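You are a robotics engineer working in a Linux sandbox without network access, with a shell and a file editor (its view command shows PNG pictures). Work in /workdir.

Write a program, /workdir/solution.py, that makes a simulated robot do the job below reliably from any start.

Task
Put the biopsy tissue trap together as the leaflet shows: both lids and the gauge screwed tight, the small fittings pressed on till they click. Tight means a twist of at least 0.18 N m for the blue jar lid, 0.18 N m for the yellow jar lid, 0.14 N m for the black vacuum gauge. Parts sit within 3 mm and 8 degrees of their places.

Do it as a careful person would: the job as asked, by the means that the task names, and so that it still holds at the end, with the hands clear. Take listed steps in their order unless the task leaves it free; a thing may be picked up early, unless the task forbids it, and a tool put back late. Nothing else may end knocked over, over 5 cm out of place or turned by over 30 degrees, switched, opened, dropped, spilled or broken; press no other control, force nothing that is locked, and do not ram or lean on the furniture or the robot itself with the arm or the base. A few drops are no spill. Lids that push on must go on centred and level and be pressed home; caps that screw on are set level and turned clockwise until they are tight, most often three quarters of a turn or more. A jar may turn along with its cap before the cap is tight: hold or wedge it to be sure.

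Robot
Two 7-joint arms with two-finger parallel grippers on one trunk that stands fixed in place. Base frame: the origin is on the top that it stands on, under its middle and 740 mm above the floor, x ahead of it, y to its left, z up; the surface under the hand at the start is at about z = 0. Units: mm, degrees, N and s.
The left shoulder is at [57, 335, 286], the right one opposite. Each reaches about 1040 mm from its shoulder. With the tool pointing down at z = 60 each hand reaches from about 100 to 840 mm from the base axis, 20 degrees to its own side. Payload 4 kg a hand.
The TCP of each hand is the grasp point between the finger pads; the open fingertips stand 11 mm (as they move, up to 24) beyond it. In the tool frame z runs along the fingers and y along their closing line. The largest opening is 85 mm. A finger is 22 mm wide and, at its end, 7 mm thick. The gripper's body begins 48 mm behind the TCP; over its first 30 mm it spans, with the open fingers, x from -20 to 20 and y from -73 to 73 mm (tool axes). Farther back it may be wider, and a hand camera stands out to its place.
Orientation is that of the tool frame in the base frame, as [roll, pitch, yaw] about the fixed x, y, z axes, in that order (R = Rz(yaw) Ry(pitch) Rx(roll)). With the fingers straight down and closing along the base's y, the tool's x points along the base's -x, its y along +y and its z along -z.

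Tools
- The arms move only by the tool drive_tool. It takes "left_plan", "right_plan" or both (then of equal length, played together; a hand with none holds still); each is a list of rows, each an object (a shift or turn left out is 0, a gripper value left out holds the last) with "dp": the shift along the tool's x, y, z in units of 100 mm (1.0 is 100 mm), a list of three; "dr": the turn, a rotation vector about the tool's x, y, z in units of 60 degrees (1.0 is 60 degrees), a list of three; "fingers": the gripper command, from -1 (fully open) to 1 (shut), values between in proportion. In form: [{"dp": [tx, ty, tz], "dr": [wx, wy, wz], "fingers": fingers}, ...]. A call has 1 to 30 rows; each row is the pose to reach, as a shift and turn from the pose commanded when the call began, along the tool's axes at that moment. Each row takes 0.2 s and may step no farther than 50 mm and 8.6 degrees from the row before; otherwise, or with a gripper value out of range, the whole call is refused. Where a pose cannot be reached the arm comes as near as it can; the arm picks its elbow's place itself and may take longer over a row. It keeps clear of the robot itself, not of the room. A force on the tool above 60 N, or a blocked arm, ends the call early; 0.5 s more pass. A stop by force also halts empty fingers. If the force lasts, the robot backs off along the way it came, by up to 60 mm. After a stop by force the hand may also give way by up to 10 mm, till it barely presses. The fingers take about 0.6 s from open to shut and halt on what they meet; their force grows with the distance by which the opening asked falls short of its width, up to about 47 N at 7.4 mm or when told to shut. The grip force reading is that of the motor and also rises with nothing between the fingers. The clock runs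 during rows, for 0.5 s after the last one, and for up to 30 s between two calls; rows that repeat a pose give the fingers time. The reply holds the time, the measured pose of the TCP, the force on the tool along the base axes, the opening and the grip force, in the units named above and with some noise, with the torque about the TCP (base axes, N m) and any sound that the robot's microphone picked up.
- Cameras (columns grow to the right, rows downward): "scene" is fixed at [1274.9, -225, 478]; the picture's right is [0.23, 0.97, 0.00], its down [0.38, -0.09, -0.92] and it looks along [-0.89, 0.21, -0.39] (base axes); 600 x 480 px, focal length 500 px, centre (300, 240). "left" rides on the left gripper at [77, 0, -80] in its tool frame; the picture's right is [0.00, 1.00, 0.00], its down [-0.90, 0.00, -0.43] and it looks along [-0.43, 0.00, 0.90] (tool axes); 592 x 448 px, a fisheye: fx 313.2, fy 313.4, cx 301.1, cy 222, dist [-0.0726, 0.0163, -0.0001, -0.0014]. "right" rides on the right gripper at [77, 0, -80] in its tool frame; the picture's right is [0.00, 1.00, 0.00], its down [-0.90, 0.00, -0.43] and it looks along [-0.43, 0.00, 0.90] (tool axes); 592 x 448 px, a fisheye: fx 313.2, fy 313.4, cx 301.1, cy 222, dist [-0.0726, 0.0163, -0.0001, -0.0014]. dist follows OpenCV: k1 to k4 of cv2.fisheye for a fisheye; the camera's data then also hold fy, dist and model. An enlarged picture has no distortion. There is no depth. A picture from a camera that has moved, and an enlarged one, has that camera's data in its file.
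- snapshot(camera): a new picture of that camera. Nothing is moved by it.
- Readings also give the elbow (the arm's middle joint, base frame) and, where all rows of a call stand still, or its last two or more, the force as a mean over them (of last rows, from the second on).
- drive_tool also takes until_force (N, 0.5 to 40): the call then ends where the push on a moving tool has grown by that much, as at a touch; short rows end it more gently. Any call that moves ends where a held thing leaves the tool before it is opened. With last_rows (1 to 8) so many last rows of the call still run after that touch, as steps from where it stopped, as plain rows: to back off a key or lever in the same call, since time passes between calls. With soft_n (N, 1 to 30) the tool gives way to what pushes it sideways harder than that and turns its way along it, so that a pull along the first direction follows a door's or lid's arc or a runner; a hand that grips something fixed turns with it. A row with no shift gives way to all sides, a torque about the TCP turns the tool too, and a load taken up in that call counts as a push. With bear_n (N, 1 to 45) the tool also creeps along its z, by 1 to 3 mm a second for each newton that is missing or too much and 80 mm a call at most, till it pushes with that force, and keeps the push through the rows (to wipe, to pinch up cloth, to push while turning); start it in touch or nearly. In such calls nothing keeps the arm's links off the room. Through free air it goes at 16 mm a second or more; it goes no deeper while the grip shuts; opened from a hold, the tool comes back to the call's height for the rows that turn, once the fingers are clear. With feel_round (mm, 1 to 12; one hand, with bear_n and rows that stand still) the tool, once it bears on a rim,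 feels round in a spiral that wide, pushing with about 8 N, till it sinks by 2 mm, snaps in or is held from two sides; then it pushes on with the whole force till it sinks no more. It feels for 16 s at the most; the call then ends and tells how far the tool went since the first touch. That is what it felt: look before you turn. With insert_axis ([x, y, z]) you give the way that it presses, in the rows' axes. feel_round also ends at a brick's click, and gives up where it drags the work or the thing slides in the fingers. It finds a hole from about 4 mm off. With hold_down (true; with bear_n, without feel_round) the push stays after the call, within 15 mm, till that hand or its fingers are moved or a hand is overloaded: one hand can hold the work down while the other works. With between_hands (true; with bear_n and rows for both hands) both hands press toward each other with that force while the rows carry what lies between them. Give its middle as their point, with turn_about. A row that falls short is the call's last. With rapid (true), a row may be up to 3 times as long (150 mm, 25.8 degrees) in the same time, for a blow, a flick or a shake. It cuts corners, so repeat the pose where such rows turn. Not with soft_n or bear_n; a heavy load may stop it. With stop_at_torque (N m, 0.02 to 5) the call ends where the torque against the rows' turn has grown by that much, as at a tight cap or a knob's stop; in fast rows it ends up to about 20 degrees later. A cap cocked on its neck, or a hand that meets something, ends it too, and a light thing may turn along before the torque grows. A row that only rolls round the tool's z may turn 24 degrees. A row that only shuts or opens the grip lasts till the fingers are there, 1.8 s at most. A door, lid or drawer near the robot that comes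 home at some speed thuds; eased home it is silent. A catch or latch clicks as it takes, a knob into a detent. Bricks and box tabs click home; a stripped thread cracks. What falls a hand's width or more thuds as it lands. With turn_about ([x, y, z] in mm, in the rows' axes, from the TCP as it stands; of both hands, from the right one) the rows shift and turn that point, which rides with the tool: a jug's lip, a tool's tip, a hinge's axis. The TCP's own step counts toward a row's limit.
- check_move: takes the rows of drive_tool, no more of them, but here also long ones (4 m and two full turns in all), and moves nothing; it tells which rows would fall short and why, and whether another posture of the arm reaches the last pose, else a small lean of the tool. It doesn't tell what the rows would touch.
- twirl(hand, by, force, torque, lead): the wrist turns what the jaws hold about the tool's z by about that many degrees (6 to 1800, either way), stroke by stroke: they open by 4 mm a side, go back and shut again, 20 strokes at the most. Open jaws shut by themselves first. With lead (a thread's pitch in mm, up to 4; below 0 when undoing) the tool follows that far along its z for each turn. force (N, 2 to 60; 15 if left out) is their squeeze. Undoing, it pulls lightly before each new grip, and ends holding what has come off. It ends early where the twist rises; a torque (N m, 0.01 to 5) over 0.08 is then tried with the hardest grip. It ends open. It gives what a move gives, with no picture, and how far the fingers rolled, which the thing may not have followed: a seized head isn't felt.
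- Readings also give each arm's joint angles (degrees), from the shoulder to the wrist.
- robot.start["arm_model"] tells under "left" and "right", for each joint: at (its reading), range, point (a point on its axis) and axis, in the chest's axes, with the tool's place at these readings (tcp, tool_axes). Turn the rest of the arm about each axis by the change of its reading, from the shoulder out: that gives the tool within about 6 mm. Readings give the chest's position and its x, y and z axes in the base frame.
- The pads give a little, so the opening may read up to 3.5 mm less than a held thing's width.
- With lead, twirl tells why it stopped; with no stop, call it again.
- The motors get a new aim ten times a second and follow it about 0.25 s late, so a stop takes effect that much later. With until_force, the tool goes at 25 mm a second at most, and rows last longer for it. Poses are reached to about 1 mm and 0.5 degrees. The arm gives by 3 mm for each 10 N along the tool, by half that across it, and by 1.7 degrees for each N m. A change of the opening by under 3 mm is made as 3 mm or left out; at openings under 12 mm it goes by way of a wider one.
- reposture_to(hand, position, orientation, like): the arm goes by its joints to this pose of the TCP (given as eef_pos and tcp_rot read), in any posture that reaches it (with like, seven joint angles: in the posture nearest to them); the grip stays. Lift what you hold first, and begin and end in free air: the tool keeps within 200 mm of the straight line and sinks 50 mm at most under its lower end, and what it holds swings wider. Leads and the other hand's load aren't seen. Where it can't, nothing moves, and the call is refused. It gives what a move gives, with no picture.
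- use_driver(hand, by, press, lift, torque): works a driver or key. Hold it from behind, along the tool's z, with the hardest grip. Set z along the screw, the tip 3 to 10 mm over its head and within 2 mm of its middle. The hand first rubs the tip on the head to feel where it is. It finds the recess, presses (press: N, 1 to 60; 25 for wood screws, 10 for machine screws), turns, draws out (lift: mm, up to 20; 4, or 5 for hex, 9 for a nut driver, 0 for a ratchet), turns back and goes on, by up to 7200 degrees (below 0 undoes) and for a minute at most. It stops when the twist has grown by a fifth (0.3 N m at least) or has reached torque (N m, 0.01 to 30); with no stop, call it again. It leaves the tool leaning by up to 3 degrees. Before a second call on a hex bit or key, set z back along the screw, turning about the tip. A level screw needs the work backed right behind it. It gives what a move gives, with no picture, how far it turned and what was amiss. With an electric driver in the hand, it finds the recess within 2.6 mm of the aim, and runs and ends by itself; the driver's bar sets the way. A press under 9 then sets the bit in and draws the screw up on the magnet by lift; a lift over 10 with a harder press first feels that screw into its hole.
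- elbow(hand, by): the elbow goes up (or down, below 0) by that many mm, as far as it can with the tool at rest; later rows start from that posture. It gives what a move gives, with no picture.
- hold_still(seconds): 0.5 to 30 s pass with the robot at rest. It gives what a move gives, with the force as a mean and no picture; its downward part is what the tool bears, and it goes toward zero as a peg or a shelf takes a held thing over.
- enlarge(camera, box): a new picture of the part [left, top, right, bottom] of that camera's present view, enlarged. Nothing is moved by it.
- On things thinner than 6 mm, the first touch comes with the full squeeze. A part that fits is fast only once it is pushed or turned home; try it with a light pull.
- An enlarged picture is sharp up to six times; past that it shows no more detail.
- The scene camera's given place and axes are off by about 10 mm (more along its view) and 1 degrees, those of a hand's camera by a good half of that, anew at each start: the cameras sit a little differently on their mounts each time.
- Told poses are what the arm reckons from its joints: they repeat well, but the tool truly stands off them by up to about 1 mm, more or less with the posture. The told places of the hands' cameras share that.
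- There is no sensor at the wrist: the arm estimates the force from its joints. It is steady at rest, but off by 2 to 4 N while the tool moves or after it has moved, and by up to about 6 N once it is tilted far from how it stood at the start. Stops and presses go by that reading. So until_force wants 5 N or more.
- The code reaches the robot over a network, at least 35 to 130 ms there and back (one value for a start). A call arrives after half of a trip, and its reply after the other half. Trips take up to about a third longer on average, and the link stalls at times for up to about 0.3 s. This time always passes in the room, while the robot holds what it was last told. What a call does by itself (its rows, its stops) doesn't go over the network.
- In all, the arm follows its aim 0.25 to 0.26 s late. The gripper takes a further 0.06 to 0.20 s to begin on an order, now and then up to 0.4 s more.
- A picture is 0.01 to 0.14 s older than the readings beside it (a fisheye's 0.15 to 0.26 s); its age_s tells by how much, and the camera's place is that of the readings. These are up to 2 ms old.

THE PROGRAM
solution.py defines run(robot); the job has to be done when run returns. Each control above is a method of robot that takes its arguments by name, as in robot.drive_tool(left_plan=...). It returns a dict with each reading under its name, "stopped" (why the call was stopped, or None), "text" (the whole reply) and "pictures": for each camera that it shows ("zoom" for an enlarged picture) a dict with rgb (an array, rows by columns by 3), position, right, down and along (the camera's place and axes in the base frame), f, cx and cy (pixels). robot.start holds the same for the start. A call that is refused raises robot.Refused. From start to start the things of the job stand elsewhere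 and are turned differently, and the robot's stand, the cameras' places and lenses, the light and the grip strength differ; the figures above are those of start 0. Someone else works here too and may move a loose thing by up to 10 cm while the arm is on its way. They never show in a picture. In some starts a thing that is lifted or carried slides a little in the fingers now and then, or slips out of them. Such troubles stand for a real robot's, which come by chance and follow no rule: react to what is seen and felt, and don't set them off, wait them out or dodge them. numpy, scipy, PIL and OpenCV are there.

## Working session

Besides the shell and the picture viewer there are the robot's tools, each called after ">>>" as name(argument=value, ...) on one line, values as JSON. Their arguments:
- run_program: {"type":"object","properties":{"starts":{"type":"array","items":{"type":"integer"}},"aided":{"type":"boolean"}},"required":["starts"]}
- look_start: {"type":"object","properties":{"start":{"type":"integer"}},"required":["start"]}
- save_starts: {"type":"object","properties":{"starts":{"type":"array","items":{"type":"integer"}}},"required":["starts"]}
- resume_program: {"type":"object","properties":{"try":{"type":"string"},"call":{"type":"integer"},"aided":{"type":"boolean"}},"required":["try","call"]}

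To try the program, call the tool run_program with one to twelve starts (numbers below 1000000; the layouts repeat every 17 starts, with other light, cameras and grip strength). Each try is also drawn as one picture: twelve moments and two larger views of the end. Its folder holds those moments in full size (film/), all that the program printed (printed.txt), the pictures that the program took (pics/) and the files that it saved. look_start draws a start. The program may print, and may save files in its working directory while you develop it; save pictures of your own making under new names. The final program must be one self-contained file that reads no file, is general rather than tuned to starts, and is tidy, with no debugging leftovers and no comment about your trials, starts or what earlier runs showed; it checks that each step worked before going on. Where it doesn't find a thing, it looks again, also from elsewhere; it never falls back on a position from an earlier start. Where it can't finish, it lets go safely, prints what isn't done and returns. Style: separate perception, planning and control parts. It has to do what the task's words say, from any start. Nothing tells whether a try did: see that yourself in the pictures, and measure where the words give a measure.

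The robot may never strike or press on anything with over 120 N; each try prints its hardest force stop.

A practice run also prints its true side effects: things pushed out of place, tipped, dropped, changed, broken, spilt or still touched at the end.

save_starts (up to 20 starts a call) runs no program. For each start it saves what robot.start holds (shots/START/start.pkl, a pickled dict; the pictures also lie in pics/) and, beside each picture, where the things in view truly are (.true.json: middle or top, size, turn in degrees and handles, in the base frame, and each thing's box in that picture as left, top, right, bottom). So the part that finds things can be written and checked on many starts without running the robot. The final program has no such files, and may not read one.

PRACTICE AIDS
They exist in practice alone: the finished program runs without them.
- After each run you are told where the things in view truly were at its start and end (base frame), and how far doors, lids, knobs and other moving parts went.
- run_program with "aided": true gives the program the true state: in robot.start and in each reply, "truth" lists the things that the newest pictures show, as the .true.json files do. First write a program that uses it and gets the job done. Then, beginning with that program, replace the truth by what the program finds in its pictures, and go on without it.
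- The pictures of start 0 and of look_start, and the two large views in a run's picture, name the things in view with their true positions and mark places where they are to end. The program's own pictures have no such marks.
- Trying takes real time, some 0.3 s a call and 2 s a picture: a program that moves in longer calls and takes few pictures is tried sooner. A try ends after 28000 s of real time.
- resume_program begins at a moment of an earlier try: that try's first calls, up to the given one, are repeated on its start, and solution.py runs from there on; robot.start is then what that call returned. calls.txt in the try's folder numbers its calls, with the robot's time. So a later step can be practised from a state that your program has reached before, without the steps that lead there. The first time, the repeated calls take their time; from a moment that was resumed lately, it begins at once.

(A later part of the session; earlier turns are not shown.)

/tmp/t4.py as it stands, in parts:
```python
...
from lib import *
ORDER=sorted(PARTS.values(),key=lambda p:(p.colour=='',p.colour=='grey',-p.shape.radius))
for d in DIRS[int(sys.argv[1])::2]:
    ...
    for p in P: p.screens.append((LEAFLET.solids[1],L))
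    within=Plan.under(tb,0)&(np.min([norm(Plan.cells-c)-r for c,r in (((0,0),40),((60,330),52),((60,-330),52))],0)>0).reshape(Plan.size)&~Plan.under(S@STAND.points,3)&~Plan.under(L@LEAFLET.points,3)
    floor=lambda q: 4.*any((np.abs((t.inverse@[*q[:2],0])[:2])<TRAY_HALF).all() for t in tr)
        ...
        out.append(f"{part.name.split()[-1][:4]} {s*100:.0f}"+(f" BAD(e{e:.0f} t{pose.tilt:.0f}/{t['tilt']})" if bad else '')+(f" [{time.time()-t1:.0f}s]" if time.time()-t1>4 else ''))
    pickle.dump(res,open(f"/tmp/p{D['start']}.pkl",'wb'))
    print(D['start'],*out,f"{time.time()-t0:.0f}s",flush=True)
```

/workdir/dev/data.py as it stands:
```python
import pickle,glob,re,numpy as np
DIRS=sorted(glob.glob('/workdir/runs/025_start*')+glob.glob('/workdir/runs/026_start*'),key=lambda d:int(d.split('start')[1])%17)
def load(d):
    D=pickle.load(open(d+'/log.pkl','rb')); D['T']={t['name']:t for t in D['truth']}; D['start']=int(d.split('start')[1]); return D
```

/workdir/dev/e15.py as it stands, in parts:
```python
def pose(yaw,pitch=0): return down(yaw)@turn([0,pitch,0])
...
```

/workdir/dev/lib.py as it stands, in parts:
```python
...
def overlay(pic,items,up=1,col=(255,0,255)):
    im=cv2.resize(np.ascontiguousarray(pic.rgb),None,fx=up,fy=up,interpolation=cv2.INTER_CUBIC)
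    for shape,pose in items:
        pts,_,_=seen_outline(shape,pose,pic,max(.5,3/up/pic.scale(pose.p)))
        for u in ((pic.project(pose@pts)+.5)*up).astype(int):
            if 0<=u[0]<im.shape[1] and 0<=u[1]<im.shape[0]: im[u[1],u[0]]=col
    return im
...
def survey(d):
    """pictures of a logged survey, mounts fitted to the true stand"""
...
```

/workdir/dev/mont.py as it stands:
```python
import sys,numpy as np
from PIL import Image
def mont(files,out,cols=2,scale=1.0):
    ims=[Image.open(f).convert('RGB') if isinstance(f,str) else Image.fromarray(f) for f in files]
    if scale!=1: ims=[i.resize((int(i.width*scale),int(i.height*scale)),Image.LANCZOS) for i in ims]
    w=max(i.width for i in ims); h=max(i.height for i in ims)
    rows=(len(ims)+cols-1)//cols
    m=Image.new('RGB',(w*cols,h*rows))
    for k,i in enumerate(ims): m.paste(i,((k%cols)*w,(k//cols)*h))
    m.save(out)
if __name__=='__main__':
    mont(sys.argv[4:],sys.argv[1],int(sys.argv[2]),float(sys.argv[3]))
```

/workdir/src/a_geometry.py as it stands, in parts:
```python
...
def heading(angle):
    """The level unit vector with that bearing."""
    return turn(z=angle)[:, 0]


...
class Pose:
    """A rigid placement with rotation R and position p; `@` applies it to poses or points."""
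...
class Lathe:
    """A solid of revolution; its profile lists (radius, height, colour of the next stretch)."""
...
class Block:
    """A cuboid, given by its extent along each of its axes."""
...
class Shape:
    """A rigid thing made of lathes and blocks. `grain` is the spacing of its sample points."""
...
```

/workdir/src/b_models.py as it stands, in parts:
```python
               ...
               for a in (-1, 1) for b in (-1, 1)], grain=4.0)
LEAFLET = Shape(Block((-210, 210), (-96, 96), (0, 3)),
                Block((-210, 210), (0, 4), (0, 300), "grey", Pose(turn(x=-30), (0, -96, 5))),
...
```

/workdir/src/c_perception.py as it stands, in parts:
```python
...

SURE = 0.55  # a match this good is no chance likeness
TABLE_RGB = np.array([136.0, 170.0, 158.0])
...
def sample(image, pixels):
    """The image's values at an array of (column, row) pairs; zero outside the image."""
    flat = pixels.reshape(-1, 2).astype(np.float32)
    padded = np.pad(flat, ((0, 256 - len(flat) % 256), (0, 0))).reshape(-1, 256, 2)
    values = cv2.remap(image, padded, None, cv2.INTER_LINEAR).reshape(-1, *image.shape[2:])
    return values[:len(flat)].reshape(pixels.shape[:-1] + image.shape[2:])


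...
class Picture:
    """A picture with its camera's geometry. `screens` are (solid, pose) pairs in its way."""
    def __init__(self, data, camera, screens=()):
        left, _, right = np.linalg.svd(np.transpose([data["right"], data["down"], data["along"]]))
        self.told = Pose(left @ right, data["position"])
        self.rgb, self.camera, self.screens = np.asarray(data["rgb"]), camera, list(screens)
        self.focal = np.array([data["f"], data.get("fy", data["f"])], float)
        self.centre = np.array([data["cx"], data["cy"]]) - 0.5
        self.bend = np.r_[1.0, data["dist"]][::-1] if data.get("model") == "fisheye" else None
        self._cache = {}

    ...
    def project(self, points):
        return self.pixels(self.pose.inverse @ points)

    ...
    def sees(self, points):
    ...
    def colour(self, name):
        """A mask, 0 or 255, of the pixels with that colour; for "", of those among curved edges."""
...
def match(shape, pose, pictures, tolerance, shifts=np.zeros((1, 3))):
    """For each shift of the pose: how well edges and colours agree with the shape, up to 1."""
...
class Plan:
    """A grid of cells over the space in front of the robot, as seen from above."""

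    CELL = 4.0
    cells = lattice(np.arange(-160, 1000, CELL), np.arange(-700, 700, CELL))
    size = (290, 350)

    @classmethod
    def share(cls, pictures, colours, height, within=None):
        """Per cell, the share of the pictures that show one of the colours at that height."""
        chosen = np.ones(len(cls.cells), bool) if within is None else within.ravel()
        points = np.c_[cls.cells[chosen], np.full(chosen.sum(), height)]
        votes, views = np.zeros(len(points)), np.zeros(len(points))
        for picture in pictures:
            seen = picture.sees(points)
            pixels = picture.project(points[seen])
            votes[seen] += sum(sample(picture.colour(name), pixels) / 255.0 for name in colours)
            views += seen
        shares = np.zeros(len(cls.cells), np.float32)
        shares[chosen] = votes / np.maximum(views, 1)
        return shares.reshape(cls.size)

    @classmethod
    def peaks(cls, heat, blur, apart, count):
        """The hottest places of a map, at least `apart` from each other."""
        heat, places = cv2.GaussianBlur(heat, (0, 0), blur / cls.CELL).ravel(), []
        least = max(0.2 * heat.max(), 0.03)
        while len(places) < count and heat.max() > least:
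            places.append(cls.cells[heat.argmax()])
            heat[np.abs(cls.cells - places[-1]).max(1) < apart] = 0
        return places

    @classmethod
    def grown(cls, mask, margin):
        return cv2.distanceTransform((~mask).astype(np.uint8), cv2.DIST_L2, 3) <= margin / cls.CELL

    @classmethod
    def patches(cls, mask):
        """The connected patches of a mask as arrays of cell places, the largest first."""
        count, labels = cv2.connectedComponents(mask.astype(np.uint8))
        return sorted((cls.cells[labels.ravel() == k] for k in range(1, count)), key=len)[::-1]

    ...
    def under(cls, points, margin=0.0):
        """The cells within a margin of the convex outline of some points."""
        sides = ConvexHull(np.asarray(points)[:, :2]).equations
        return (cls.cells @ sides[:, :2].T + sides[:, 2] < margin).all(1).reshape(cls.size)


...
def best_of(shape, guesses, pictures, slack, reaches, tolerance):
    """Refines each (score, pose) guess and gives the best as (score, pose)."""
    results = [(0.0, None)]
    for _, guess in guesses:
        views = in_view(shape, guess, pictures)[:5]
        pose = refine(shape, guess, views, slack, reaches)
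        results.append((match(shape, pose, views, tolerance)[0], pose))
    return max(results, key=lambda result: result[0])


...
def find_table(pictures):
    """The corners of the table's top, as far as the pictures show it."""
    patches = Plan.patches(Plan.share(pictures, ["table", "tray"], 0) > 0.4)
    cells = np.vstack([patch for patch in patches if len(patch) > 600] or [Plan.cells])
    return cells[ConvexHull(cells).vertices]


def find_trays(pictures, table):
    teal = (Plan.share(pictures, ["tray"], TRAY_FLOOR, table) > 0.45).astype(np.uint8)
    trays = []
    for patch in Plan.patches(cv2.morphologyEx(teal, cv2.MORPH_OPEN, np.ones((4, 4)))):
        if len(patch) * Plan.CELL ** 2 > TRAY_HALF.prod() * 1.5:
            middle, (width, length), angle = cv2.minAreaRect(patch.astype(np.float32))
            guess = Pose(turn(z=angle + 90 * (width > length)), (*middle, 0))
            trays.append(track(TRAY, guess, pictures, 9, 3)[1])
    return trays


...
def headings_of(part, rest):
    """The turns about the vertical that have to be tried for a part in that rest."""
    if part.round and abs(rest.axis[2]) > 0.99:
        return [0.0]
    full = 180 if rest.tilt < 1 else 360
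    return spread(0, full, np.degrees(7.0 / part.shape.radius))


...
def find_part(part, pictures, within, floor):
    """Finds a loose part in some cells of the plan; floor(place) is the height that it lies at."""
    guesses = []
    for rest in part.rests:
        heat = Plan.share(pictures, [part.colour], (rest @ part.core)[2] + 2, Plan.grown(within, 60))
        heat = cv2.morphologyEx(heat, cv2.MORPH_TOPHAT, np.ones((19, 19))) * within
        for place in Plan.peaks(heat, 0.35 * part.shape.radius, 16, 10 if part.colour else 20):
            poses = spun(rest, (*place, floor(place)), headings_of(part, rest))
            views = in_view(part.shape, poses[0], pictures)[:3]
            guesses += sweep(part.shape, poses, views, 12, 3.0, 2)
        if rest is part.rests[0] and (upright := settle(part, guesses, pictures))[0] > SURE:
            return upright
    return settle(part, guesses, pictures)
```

>>> run_program(starts=[0,28], aided=true)

```text
start 0: the program ran to its end; ended at 29 s after 12 calls; force stops 0; side effects: none; picture: runs/027_start0/film.png
truly, at the start (base frame, mm): trap stand middle [411.0, 15.0, 16.0], turned 124.0 degrees; collecting jar middle [578.0, -256.0, 39.0], turned 135.0 degrees; overflow jar middle [508.0, -185.0, 32.0], turned 135.0 degrees; green tissue basket middle [641.0, -194.0, 42.0], turned 135.0 degrees; white float cage middle [610.0, -71.0, 35.0], turned 42.0 degrees; orange float middle [231.0, 81.0, 18.0], turned 135.0 degrees; grey link pipe middle [275.0, 244.0, 24.0], turned -164.0 degrees; blue jar lid middle [706.0, -129.0, 20.0], turned 135.0 degrees; yellow jar lid middle [540.0, 121.0, 16.0], turned -150.0 degrees; purple check valve middle [220.0, 293.0, 13.0], turned -176.0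 degrees; white air filter middle [171.0, 131.0, 22.0], turned 45.0 degrees; silver hose barb middle [318.0, 191.0, 20.0], turned 135.0 degrees; black vacuum gauge middle [269.0, 141.0, 17.0], turned 135.0 degrees; red regulator knob middle [221.0, 170.0, 13.0], turned 42.0 degrees; brass silencer middle [135.0, 78.0, 9.0], turned 25.0 degrees; trap leaflet middle [257.0, -212.0, 133.0], turned 139.0 degrees
truly, at the end (base frame, mm): trap stand middle [411.0, 15.0, 16.0], turned 124.0 degrees; collecting jar middle [578.0, -256.0, 39.0], turned 135.0 degrees; overflow jar middle [508.0, -185.0, 32.0], turned 135.0 degrees; green tissue basket middle [641.0, -194.0, 42.0], turned 135.0 degrees; white float cage middle [610.0, -71.0, 35.0], turned 42.0 degrees; orange float middle [231.0, 81.0, 18.0], turned 135.0 degrees; grey link pipe middle [275.0, 244.0, 24.0], turned -164.0 degrees; blue jar lid middle [706.0, -129.0, 20.0], turned 135.0 degrees; yellow jar lid middle [540.0, 121.0, 16.0], turned -150.0 degrees; purple check valve middle [220.0, 293.0, 13.0], turned -176.0 degrees; white air filter middle [171.0, 131.0, 22.0], turned 45.0 degrees; silver hose barb middle [318.0, 191.0, 20.0], turned 135.0 degrees; black vacuum gauge middle [269.0, 141.0, 17.0], turned 135.0 degrees; red regulator knob middle [221.0, 170.0, 13.0], turned 42.0 degrees; brass silencer middle [135.0, 78.0, 9.0], turned 25.0 degrees; trap fittings tray middle [255.0, 198.0, 6.0], turned 135.0 degrees
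[300.6 199.9 330.4] [ -4.1  10.2 -12.2  98.9 -18.1  93.3 -40.7]
[330.6  59.5 330.1] [ 15.7  30.  -21.3  74.6 -14.4 101.7 -46.4]
[200.3 230.  200.2] [ -7.5  -1.7  -3.2 137.6 -23.8  61.  -40.9]
[179.9 159.6 150.2] [ 14.5   3.5 -25.9 139.9 -13.7  38.7 -74.5]

start 28: the program ran to its end; ended at 28 s after 12 calls; force stops 0; side effects: none; picture: runs/027_start28/film.png
truly, at the start (base frame, mm): trap stand middle [355.0, -42.0, 16.0], turned 63.0 degrees; collecting jar middle [543.0, -291.0, 39.0], turned 135.0 degrees; overflow jar middle [472.0, -221.0, 32.0], turned 135.0 degrees; green tissue basket middle [605.0, -229.0, 42.0], turned 135.0 degrees; white float cage middle [573.0, -88.0, 35.0], turned -163.0 degrees; orange float middle [195.0, 45.0, 18.0], turned 135.0 degrees; grey link pipe middle [248.0, 314.0, 23.0], turned 71.0 degrees; blue jar lid middle [670.0, -164.0, 20.0], turned 135.0 degrees; yellow jar lid middle [506.0, 32.0, 16.0], turned 38.0 degrees; purple check valve middle [99.0, 32.0, 9.0], turned -65.0 degrees; white air filter middle [123.0, 115.0, 22.0], turned 55.0 degrees; silver hose barb middle [283.0, 156.0, 20.0], turned 135.0 degrees; black vacuum gauge middle [233.0, 106.0, 17.0], turned 135.0 degrees; red regulator knob middle [203.0, 175.0, 13.0], turned 64.0 degrees; brass silencer middle [62.0, 66.0, 9.0], turned -87.0 degrees; trap leaflet middle [200.0, -216.0, 133.0], turned 133.0 degrees
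truly, at the end (base frame, mm): trap stand middle [355.0, -42.0, 16.0], turned 63.0 degrees; collecting jar middle [543.0, -291.0, 39.0], turned 135.0 degrees; overflow jar middle [472.0, -221.0, 32.0], turned 135.0 degrees; green tissue basket middle [605.0, -229.0, 42.0], turned 135.0 degrees; white float cage middle [573.0, -88.0, 35.0], turned -163.0 degrees; orange float middle [195.0, 45.0, 18.0], turned 135.0 degrees; grey link pipe middle [248.0, 314.0, 23.0], turned 71.0 degrees; blue jar lid middle [670.0, -164.0, 20.0], turned 135.0 degrees; yellow jar lid middle [506.0, 32.0, 16.0], turned 38.0 degrees; purple check valve middle [99.0, 32.0, 9.0], turned -65.0 degrees; white air filter middle [123.0, 115.0, 22.0], turned 55.0 degrees; silver hose barb middle [283.0, 156.0, 20.0], turned 135.0 degrees; black vacuum gauge middle [233.0, 106.0, 17.0], turned 135.0 degrees; red regulator knob middle [203.0, 175.0, 13.0], turned 64.0 degrees; brass silencer middle [62.0, 66.0, 9.0], turned -87.0 degrees; trap fittings tray middle [219.0, 163.0, 6.0], turned 135.0 degrees
[300.  199.6 329.7] [ -6.   10.6 -14.5  98.8 -17.8  93.2 -41.1]
[329.7  59.5 330. ] [ 15.7  29.8 -21.2  74.8 -14.5 101.6 -46.5]
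[199.9 230.6 200. ] [ -7.4  -1.7  -3.1 137.7 -23.7  60.8 -40.8]
[180.4 160.6 149.8] [ 14.5   3.5 -25.9 139.9 -13.4  38.7 -74.6]
```

```bash
cd /workdir && cat > /tmp/t7.py <<'E'
import sys; sys.path.insert(0,'/workdir/dev')
from lib import *
ims=[]
for s in (0,28):
    D=pickle.load(open(f'runs/027_start{s}/log.pkl','rb')); _,_,_,cams=survey(f'/workdir/runs/025_start{s}')
    for l in D['log']:
        p=Picture(l['pic'],cams['left']); im=cv2.resize(p.rgb,None,fx=1.5,fy=1.5,interpolation=cv2.INTER_CUBIC)
        for z in range(0,450,50):
            for a in range(0,360,10):
                q=heading(a)*36+[0,0,z]
                if (q-[0,0,z])@(p.pose.p-q)>-500:
                    u=(p.project(q)*1.5).astype(int); cv2.circle(im,tuple(u),1,(255,0,0),-1)
        ims.append(im[:480,200:680])
mont(ims,'/tmp/a.png',4)
E
python3 /tmp/t7.py
```

```text
(no output)
```

View /tmp/a.png

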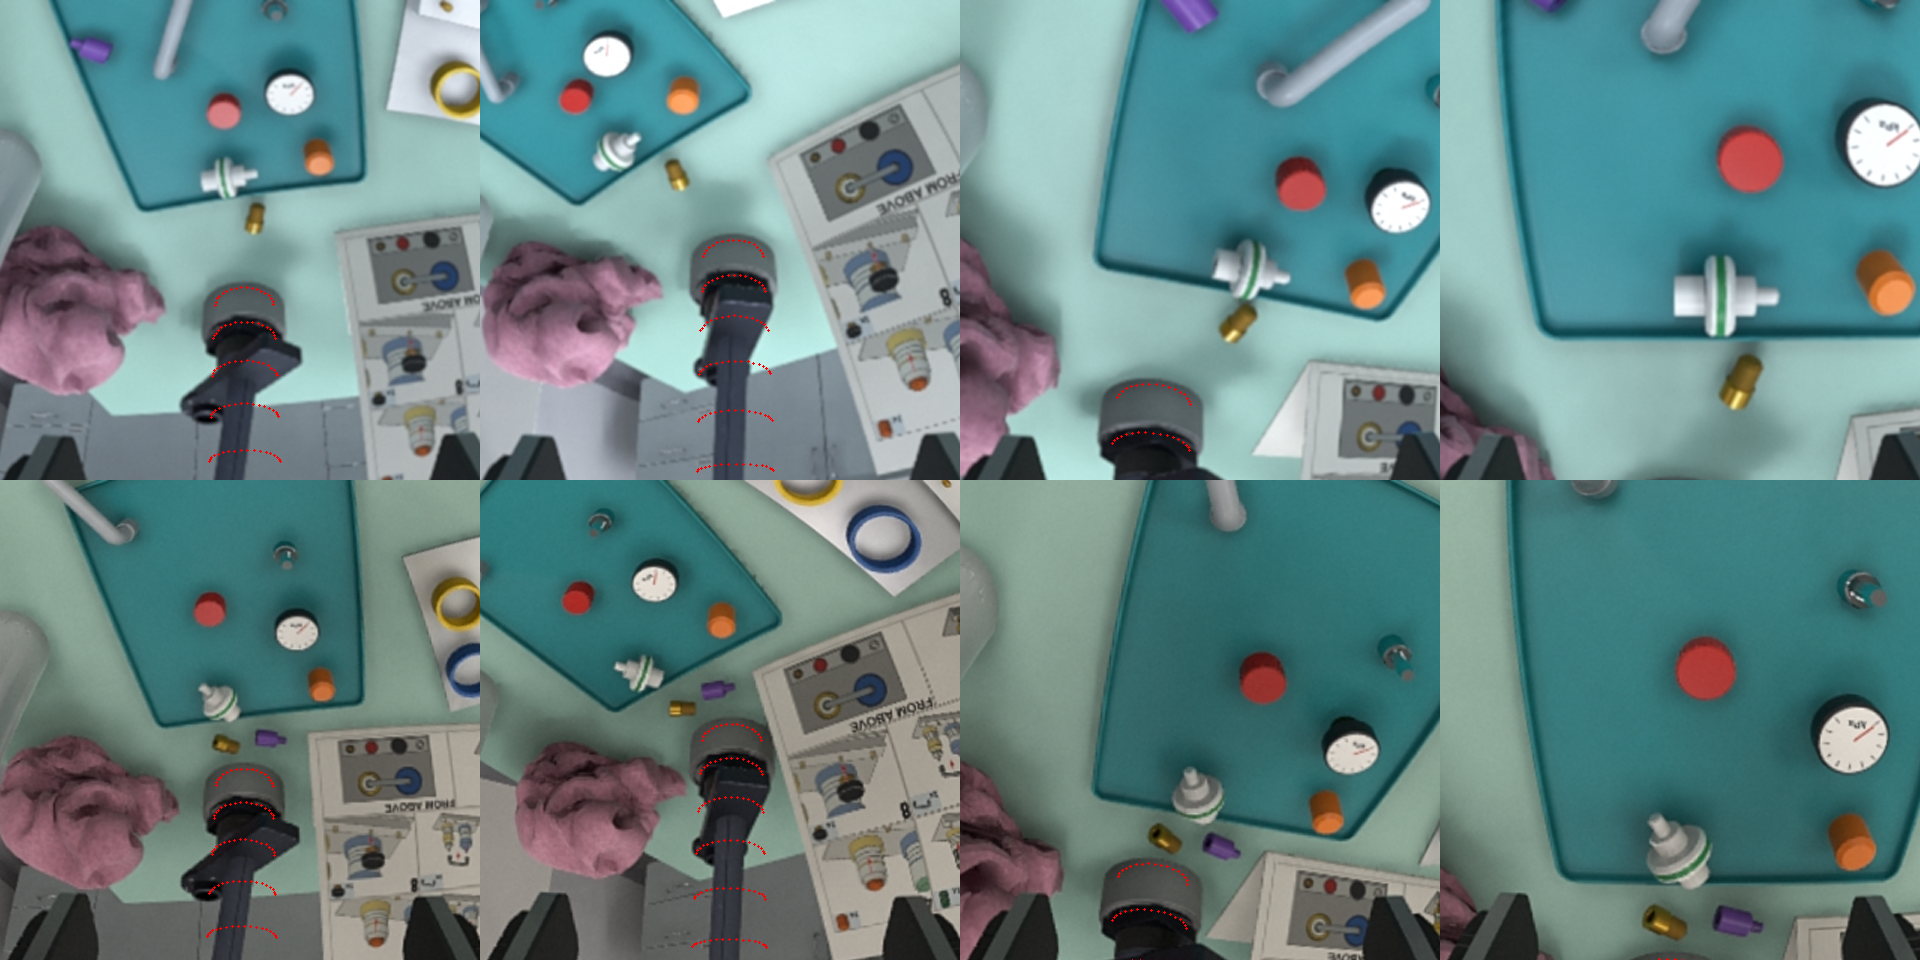

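```bash
cd /workdir && cat > /tmp/t8.py <<'E'
import sys; sys.path.insert(0,'/workdir/dev')
from lib import *
M=Shape(Lathe([(0,0),(44,0),(44,42),(0,42)]),Block((-85,62),(-22,22),(78,100)),Block((-14,14),(-12,12),(100,600)),
 *[Lathe([(0,0),(47,0),(47,286)],Pose(p=(60,330*s,0))) for s in(-1,1)],grain=6)
ims=[]
for s in (0,):
    D=pickle.load(open(f'runs/027_start{s}/log.pkl','rb')); _,P,_,cams=survey(f'/workdir/runs/025_start{s}')
    for l in D['log'][:2]:
        p=Picture(l['pic'],cams['left']); p.rgb=np.uint8(255*(p.rgb/255)**.6); ims.append(overlay(p,[(M,Pose())],4)[550:1350,700:1700])
    for j in (12,13):
        p=P[j]; p.rgb=np.uint8(255*(p.rgb/255)**.6);  ims.append(overlay(p,[(M,Pose())],4)[600:1400,700:1700] if j==12 else overlay(P[14],[(M,Pose())],2)[384:,:1000])
mont(ims,'/tmp/a.png',2,.8)
E
python3 /tmp/t8.py
```

```text
(no output)
```

View /tmp/a.png

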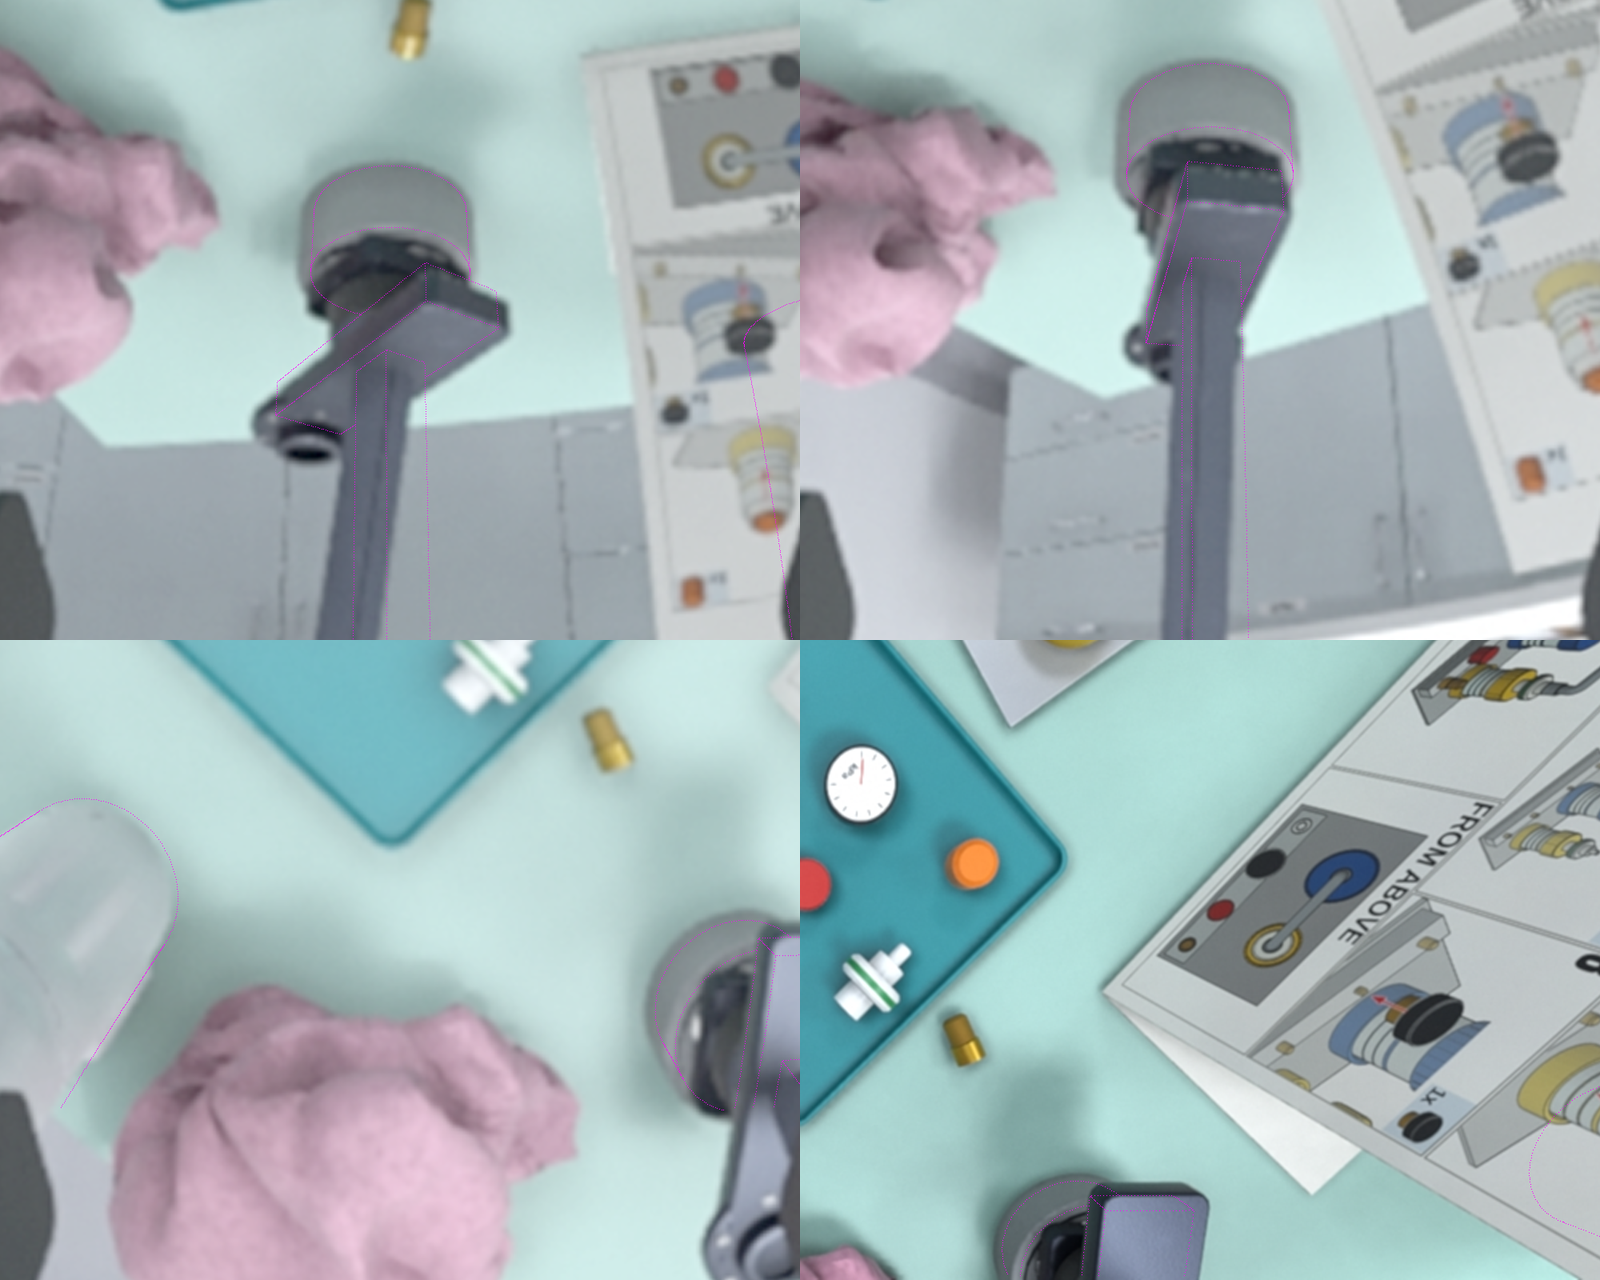

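```bash
cd /workdir && python3 - <<'E'
s=open('src/b_models.py').read()
s=s.replace('''LEAFLET = Shape(''','''SHOULDER = np.array([60.0, 330.0, 285.8])
# The robot's own mast and the two columns that carry its arms.
TRUNK = Shape(Lathe([(47, 0), (47, 47), (40, 50), (32, 84)]), Block((-95, 66), (-25, 25), (84, 105)),
              Block((-60, 14), (-13, 13), (105, 500)),
              *[Lathe([(47, 0), (47, 330), (0, 330)], Pose(p=SHOULDER * [1, side, 0]))
                for side in (-1, 1)], grain=6.0)
TRUNK_SCREENS = [Block((-95, 66), (-40, 40), (0, 105)), Block((-60, 14), (-13, 13), (105, 500)),
                 Block((13, 107), (283, 377), (0, 400)), Block((13, 107), (-283, -377), (0, 400))]
LEAFLET = Shape(''',1)
open('src/b_models.py','w').write(s)
s=open('src/c_perception.py').read()
i=s.index('    @classmethod\n    def share('); j=s.index('    @classmethod\n    def peaks(')
s=s[:i]+'''    @classmethod
    def at(cls, grid, places):
        """The values of a map at some places."""
        index = np.round((places[..., :2] - cls.cells[0]) / cls.CELL).astype(int)
        return grid[tuple(np.moveaxis(np.clip(index, 0, np.array(cls.size) - 1), -1, 0))]

    @classmethod
    def share(cls, pictures, colours, height, within=None):
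        """Per cell, the share of the pictures that show one of the colours at that height.

        With a mask `within`, only its cells count, and only as seen against its other cells.
        """
        within = np.ones(cls.size, bool) if within is None else within
        points = np.c_[cls.cells[within.ravel()], np.full(within.sum(), height)]
        votes, views = np.zeros(len(points)), np.zeros(len(points))
        for picture in pictures:
            eye = picture.pose.p
            seen = cls.at(within, eye + (points - eye) * eye[2] / (eye[2] - height))
            seen[seen] = picture.sees(points[seen])
            pixels = picture.project(points[seen])
            votes[seen] += sum(sample(picture.colour(name), pixels) / 255.0 for name in colours)
            views += seen
        shares = np.zeros(cls.size, np.float32)
        shares[within] = votes / np.maximum(views, 1)
        return shares

'''+s[j:]
s=s.replace('''        heat = Plan.share(pictures, [part.colour], (rest @ part.core)[2] + 2, Plan.grown(within, 60))
        heat = cv2.morphologyEx(heat, cv2.MORPH_TOPHAT, np.ones((19, 19))) * within
''','''        heat = Plan.share(pictures, [part.colour], (rest @ part.core)[2] + 2, within)
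''')
s=s.replace('''    patches = Plan.patches(Plan.share(pictures, ["table", "tray"], 0) > 0.4)
    cells = np.vstack([patch for patch in patches if len(patch) > 600] or [Plan.cells])
''','''    top = (Plan.share(pictures, ["table", "tray"], 0) > 0.4).astype(np.uint8)
    patches = Plan.patches(cv2.morphologyEx(top, cv2.MORPH_OPEN, np.ones((5, 5))))
    cells = np.vstack([patch for patch in patches if len(patch) > 2500] or [Plan.cells])
''')
s=s.replace("self.rgb, self.camera, self.screens = np.asarray(data[\"rgb\"]), camera, list(screens)","self.rgb, self.camera = np.asarray(data[\"rgb\"]), camera\n        self.screens = list(screens) + [(block, Pose()) for block in TRUNK_SCREENS]")
s=s.replace('''        heat, places = cv2.GaussianBlur(heat, (0, 0), blur / cls.CELL).ravel(), []
        least = max(0.2 * heat.max(), 0.03)
        while len(places) < count and heat.max() > least:
            places.append(cls.cells[heat.argmax()])
''','''        heat, places = cv2.GaussianBlur(heat, (0, 0), blur / cls.CELL), []
        heat = (heat * (heat >= 0.9 * cv2.dilate(heat, np.ones((5, 5))))).ravel()
        least = max(0.15 * heat.max(), 0.03)
        while len(places) < count and heat.max() > least:
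            places.append(cls.cells[heat.argmax()])
''')
s=s.replace("Plan.peaks(heat, 0.35 * part.shape.radius, 16, 10 if part.colour else 20)","Plan.peaks(heat, min(0.35 * part.shape.radius, 12), 16, 20)")
open('src/c_perception.py','w').write(s)
s=open('/tmp/t4.py').read()
s=s.replace("within=Plan.under(tb,0)&","tb=find_table(P); within=Plan.under(tb,-4)&")
open('/tmp/t4.py','w').write(s)
E
export OMP_NUM_THREADS=1 OPENBLAS_NUM_THREADS=1; python3 /tmp/t4.py 0 > /tmp/o0 2>&1 & python3 /tmp/t4.py 1; wait; cat /tmp/o0
```

```text
18 bask 80 lid 79 lid 85 valv 55 floa 87 sile 45 knob 90 pipe 55 [25s] cage 88 filt 54 [16s] gaug 91 jar 44 BAD(e0 t180/0) [8s] jar 57 barb 58 58s
20 bask 80 lid 71 lid 84 valv 37 floa 86 sile 36 knob 89 pipe 51 [26s] cage 87 filt 46 [15s] gaug 92 jar 45 [8s] jar 56 barb 55 [5s] 63s
22 bask 79 lid 79 lid 86 valv 54 floa 88 sile 40 knob 91 pipe 41 [26s] cage 84 filt 52 [17s] gaug 93 jar 50 [10s] jar 55 barb 62 63s
24 bask 82 lid 75 lid 83 valv 48 floa 88 sile 35 knob 91 pipe 49 [25s] cage 88 filt 46 [11s] gaug 93 jar 48 [7s] jar 60 barb 56 53s
26 bask 82 lid 81 lid 86 valv 41 floa 88 sile 40 knob 88 pipe 59 [9s] cage 86 filt 46 BAD(e207 t0/90) [13s] gaug 32 BAD(e10 t55/0) [8s] jar 52 [8s] jar 61 barb 58 45s
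28 bask 80 lid 79 lid 84 valv 34 floa 88 sile 52 knob 89 pipe 52 [17s] cage 85 filt 53 [8s] gaug 94 jar 47 [8s] jar 57 barb 58 43s
30 bask 80 lid 75 lid 78 valv 57 floa 88 sile 44 knob 89 pipe 57 [10s] cage 85 filt 69 gaug 93 jar 39 BAD(e1 t180/0) [8s] jar 58 barb 54 [5s] 34s
0 bask 81 lid 80 lid 86 valv 54 floa 89 sile 41 knob 87 pipe 57 [9s] cage 79 filt 44 BAD(e97 t0/90) [15s] gaug 35 BAD(e284 t55/0) [7s] jar 55 jar 63 barb 60 41s
2 bask 81 lid 78 lid 86 valv 50 floa 88 sile 41 knob 90 pipe 13 BAD(e430 t90/0) [40s] cage 20 BAD(e634 t90/0) [7s] filt 61 [23s] gaug 94 jar 21 BAD(e194 t0/0) [10s] jar 17 BAD(e620 t90/0) [6s] barb 61 94s
21 bask 80 lid 79 lid 82 valv 42 floa 89 sile 36 knob 88 pipe 54 [26s] cage 85 filt 49 [16s] gaug 92 jar 51 [8s] jar 61 barb 61 60s
23 bask 80 lid 74 lid 82 valv 41 floa 88 sile 40 knob 87 pipe 44 [31s] cage 79 filt 42 BAD(e128 t0/90) [12s] gaug 28 BAD(e11 t55/0) [6s] jar 45 BAD(e3 t180/0) [8s] jar 60 barb 60 65s
25 bask 79 lid 73 lid 84 valv 48 floa 87 sile 41 knob 88 pipe 41 [17s] cage 85 filt 72 gaug 93 jar 42 [9s] jar 53 [5s] barb 58 39s
27 bask 82 lid 77 lid 84 valv 41 floa 89 sile 40 knob 85 pipe 47 [28s] cage 84 filt 42 BAD(e188 t0/90) [11s] gaug 34 BAD(e10 t55/0) [8s] jar 54 [7s] jar 64 barb 59 64s
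29 bask 78 lid 81 lid 86 valv 46 floa 88 sile 49 knob 87 pipe 60 [8s] cage 78 filt 48 [14s] gaug 94 jar 47 BAD(e1 t180/0) [8s] jar 54 [5s] barb 58 43s
31 bask 78 lid 80 lid 87 valv 51 floa 90 sile 44 knob 91 pipe 51 [24s] cage 88 filt 54 [11s] gaug 94 jar 49 [8s] jar 59 barb 60 52s
```

```bash
cd /workdir && python3 - <<'E'
s=open('src/c_perception.py').read()
s=s.replace('''def find_trays(''','''def find_bulk(pictures):
    """The cells that are off the table or covered by something larger than any part."""
    covered = (Plan.share(pictures, ["table", "tray"], 0) < 0.3).astype(np.uint8)
    bulk = cv2.morphologyEx(covered, cv2.MORPH_OPEN, cv2.getStructuringElement(
        cv2.MORPH_ELLIPSE, (21, 21)))
    for _ in range(12):
        bulk = cv2.dilate(bulk, cv2.getStructuringElement(cv2.MORPH_CROSS, (3, 3))) & covered
    return bulk > 0


def find_trays(''')
s=s.replace('''        results.append((match(shape, pose, views, tolerance)[0], pose))
''','''        odds = 0.75 if pose.tilt > 135 else 1.0
        results.append((odds * match(shape, pose, views, tolerance)[0], pose))
''')
s=s.replace("SURE = 0.55","SURE = 0.5").replace("np.degrees(7.0 / part.shape.radius)","np.degrees(8.0 / part.shape.radius)")
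s=s.replace("max(0.15 * heat.max(), 0.03)","max(0.25 * heat.max(), 0.03)")
open('src/c_perception.py','w').write(s)
s=open('/tmp/t4.py').read()
s=s.replace("within=Plan.under(tb,-4)&","bulk=find_bulk(P); within=~Plan.grown(bulk,5)&Plan.under(tb,-4)&")
s=s.replace("-p.shape.radius))","['vacuum gauge','float cage'].count(p.name)==0,-p.shape.radius))")
s=s.replace("    pickle.dump(res","    cv2.imwrite(f\"/tmp/w{D['start']}.png\",np.uint8(within[::-1,::-1])*200+np.uint8(bulk&Plan.under(tb))[::-1,::-1]*90)\n    pickle.dump(res")
open('/tmp/t4.py','w').write(s)
E
export OMP_NUM_THREADS=1 OPENBLAS_NUM_THREADS=1; python3 /tmp/t4.py 0 > /tmp/o0 2>&1 & python3 /tmp/t4.py 1; wait; cat /tmp/o0; python3 dev/mont.py /tmp/a.png 5 1 /tmp/w*.png
```

```text
18 bask 80 lid 79 lid 85 valv 54 floa 87 sile 48 knob 90 cage 88 gaug 91 pipe 55 [5s] filt 54 [8s] jar 33 BAD(e0 t180/0) [8s] jar 57 barb 58 29s
20 bask 80 lid 71 lid 84 valv 41 floa 86 sile 36 knob 89 cage 87 gaug 92 pipe 52 [4s] filt 45 [5s] jar 45 [8s] jar 56 barb 55 28s
22 bask 79 lid 79 lid 86 valv 60 floa 88 sile 40 knob 91 cage 84 gaug 93 pipe 45 [18s] filt 52 [7s] jar 50 [8s] jar 55 barb 62 43s
24 bask 82 lid 75 lid 83 valv 47 floa 88 sile 35 knob 91 cage 88 gaug 93 pipe 49 [14s] filt 46 jar 48 [8s] jar 60 barb 56 36s
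26 bask 82 lid 81 lid 86 valv 41 floa 88 sile 40 knob 88 cage 86 gaug 94 pipe 59 [6s] filt 49 jar 52 jar 61 barb 58 21s
28 bask 80 lid 79 lid 84 valv 51 floa 88 sile 51 knob 89 cage 85 gaug 94 pipe 52 [6s] filt 54 [5s] jar 47 [8s] jar 57 barb 58 27s
30 bask 80 lid 75 lid 78 valv 57 floa 88 sile 43 knob 89 cage 85 gaug 93 pipe 57 [4s] filt 69 jar 29 BAD(e1 t180/0) [8s] jar 58 barb 54 21s
0 bask 81 lid 80 lid 86 valv 54 floa 89 sile 39 knob 87 cage 79 gaug 94 pipe 58 [5s] filt 50 [8s] jar 55 jar 63 barb 60 24s
2 bask 81 lid 78 lid 86 valv 50 floa 88 sile 42 knob 90 cage 73 gaug 94 pipe 45 [17s] filt 61 [8s] jar 63 jar 57 barb 61 35s
21 bask 80 lid 79 lid 82 valv 43 floa 89 sile 37 knob 88 cage 85 gaug 92 pipe 47 BAD(e4 t1/3) [16s] filt 49 jar 51 jar 61 barb 61 30s
23 bask 80 lid 74 lid 82 valv 41 floa 88 sile 40 knob 87 cage 79 gaug 93 pipe 44 [18s] filt 49 [5s] jar 45 [8s] jar 60 barb 60 40s
25 bask 79 lid 73 lid 84 valv 48 floa 87 sile 41 knob 88 cage 85 gaug 93 pipe 44 [13s] filt 72 jar 42 [8s] jar 55 barb 58 30s
27 bask 82 lid 77 lid 84 valv 41 floa 89 sile 30 knob 85 cage 84 gaug 93 pipe 46 [16s] filt 38 [5s] jar 54 jar 64 barb 59 32s
29 bask 78 lid 81 lid 86 valv 46 floa 88 sile 50 knob 87 cage 78 gaug 94 pipe 60 [5s] filt 46 [6s] jar 36 BAD(e1 t180/0) [8s] jar 54 barb 58 28s
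31 bask 78 lid 80 lid 87 valv 51 floa 90 sile 44 knob 91 cage 88 gaug 94 pipe 46 BAD(e4 t1/3) [16s] filt 54 jar 49 [8s] jar 59 barb 60 36s
```

View /tmp/a.png

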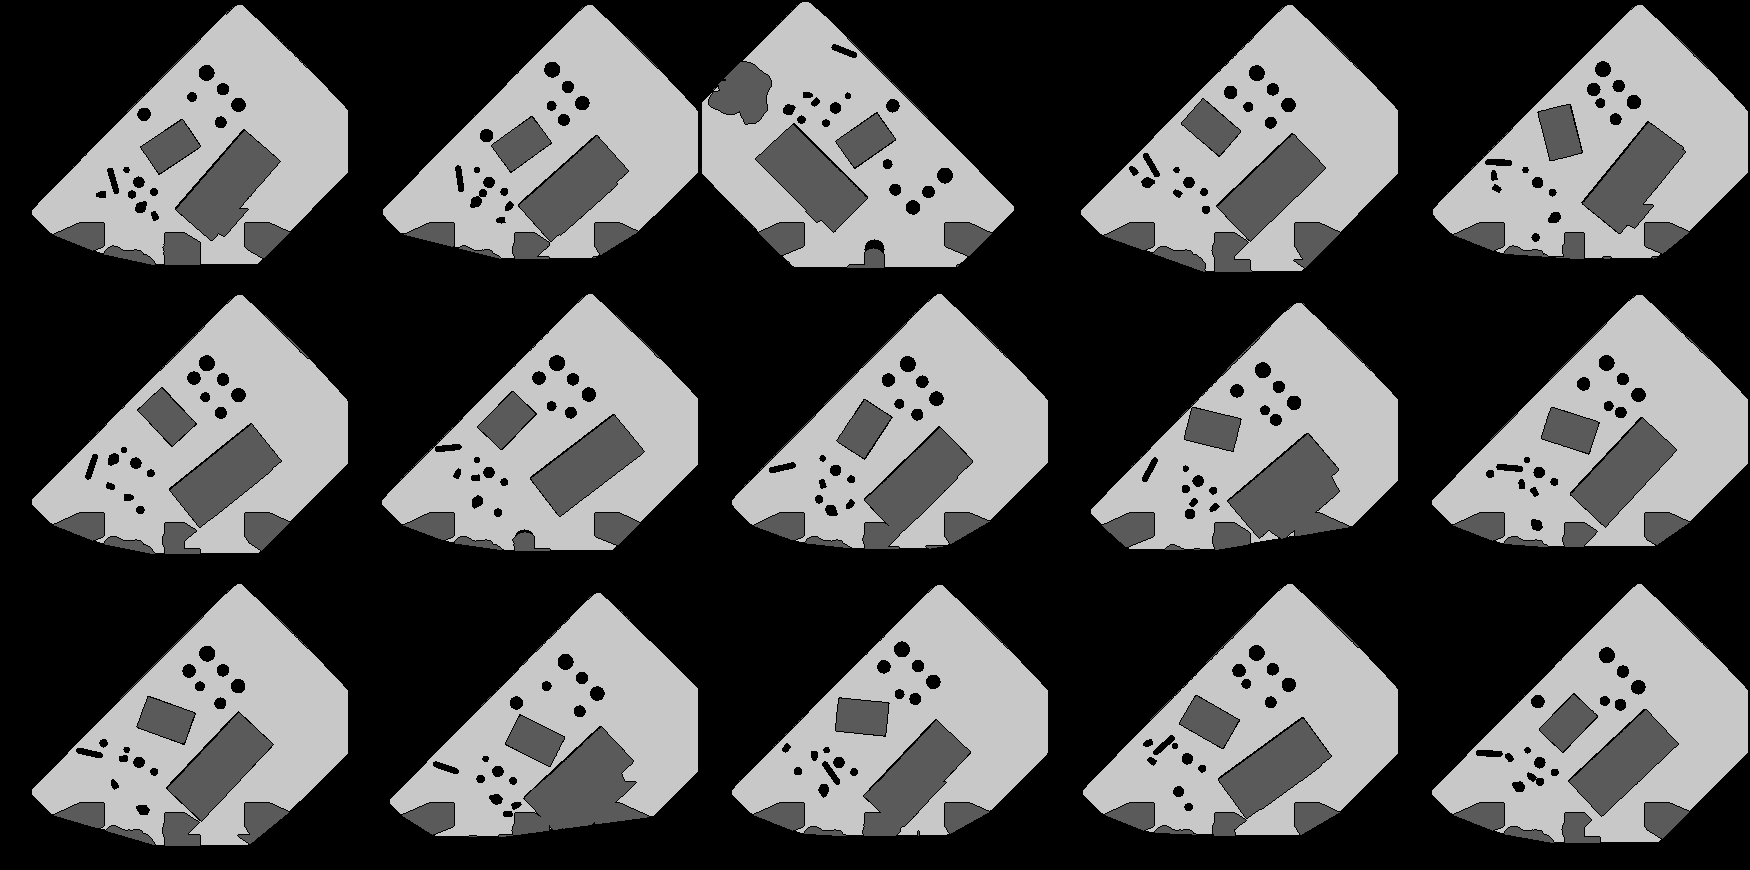

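```bash
cd /workdir && cat dev/e12.py | head -70; cat dev/e13.py | head -70
```

```text
def up(A):
    p=A.p; t=A.rig.r['clock']; A.call('elbow',v=False,hand=A.name,by=400); print('  elbow',A.get('elbow'),A.q,A.p-p,A.rig.r['clock']-t)
def run(robot):
    g=Rig(robot); L,A=g.L,g.Rt
    A.go(A.p+[0,0,50]); A.go([590,-150,120],down(40)); print(A.get('elbow'),A.q); up(A)
    pick(A,[590,-150],4+22,13,18,40,lift=170)
    def put(name,tg,z,top,w,yaw=34):
        A.go(np.r_[tg,190],down(yaw),hold=1); A.go(np.r_[tg,z+6],hold=1); A.fine(np.r_[tg,z+6])
        dz(A,20,10,until_force=7); tr(g,name); still(A,2,fc(w+12)); A.go(np.r_[tg,top+60],v=False)
        press(A,tg,top,yaw); tr(g,name); tr(g,'lid')
    put('valve',np.array([409.3,-37]),99+9+tip(18),124,18)
    u=turn([0,0,-45])@[1,0,0]; G=np.array([170.8,130.7,22])+(20-23.5)*u
    A.go([400,50,230],down(20),f=fc(54)); A.go(G+[0,0,190],down(-45)); up(A)
    A.go(G+[0,0,70],hold=1); A.go(G+[0,0,tip(36)-9],hold=1,step=15); still(A,2,1)
    A.go(G+[0,0,200]); H=np.array([590,-150,22.]); a=108
    A.go([450,100,230],down(30)); A.go(H+[0,0,190],down(a)); up(A); A.go(H+[0,0,tip(36)-9+6],hold=1); dz(A,10,5,until_force=6); still(A,2,fc(54))
    A.go(H+[0,0,70]); tr(g,'filter')
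    def at(P,pitch,s=6): R=pose(a,pitch); return (P-(tip(36)-s)*R[:,2],R)
    A.follow([at(H+[0,0,40],-33*k/5) for k in range(1,6)],v=True); print(A.get('elbow'),A.q)
    A.follow([at(H+[0,0,40-10*k],-33) for k in (1,2,3,4,4)],v=True); still(A,2,1); tr(g,'filter')
    A.follow([at(H+[0,0,10*k],-33) for k in (1,2,3)]+[at(H+[0,0,30],-33+90*k/13) for k in range(1,14)]+[at(H+[0,0,k],57) for k in (20,10,10)],v=True); print(A.get('elbow'),A.q); tr(g,'filter')
    A.follow([at(H+[0,0,10-2*k],57) for k in range(1,8)],v=True,until_force=6); tr(g,'filter')
    still(A,2,fc(54)); p=A.p; R=A.R; A.follow([(p-R[:,2]*10*k+[0,0,8*k],R) for k in range(1,6)],v=True); t=tr(g,'filter')
    A.go([590,-150,120],down(40)); up(A)
    pick(A,t['centre'][:2],4+24,9,36,40,lift=190)
    put('filter',np.array([363.6,32.8]),85+15+tip(36),124,36)
    A.go([400,50,240],down(20),f=fc(36)); A.go([275.8,244.2,200],down(16.3)); up(A)
    pick(A,[275.8,244.2],38,6,12,16.3,lift=210)
    tg=np.array([386.5,-2.1]); z=123+28+tip(12)
    A.go(np.r_[tg,210],down(123.2),hold=1); up(A); A.go(np.r_[tg,z+6],hold=1); A.fine(np.r_[tg,z+6]); A.snap('pipe')
    dz(A,20,10,until_force=7); tr(g,'pipe'); still(A,2,fc(30)); A.go(np.r_[tg,230],v=False)
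    press(A,tg,156,123.2); tr(g,'pipe'); tr(g,'valve'); tr(g,'filter')
    press(A,np.array([409.3,-37])+[-3,5],156,123.2); tr(g,'pipe')
    press(A,np.array([363.6,32.8])-[-3,5],156,123.2); tr(g,'pipe')
    A.go(A.p+[0,0,50]); film(g,np.r_[tg,100],140)
def run(robot):
    g=Rig(robot); L,A=g.L,g.Rt
    tg=np.array([386.8,-1.5])
    A.go(np.r_[tg,210],down(123.2),f=fc(36),hold=3); A.go(np.r_[tg,164],hold=1,step=15); still(A,2,1)
    for k in range(5): dz(A,-1.5,2); tr(g,'pipe')
    dz(A,-8,2); tr(g,'pipe')
    for k in range(3): dz(A,5,3,until_force=7); tr(g,'pipe')
    still(A,4,bear_n=20); tr(g,'pipe')
    still(A,2,fc(30))
```

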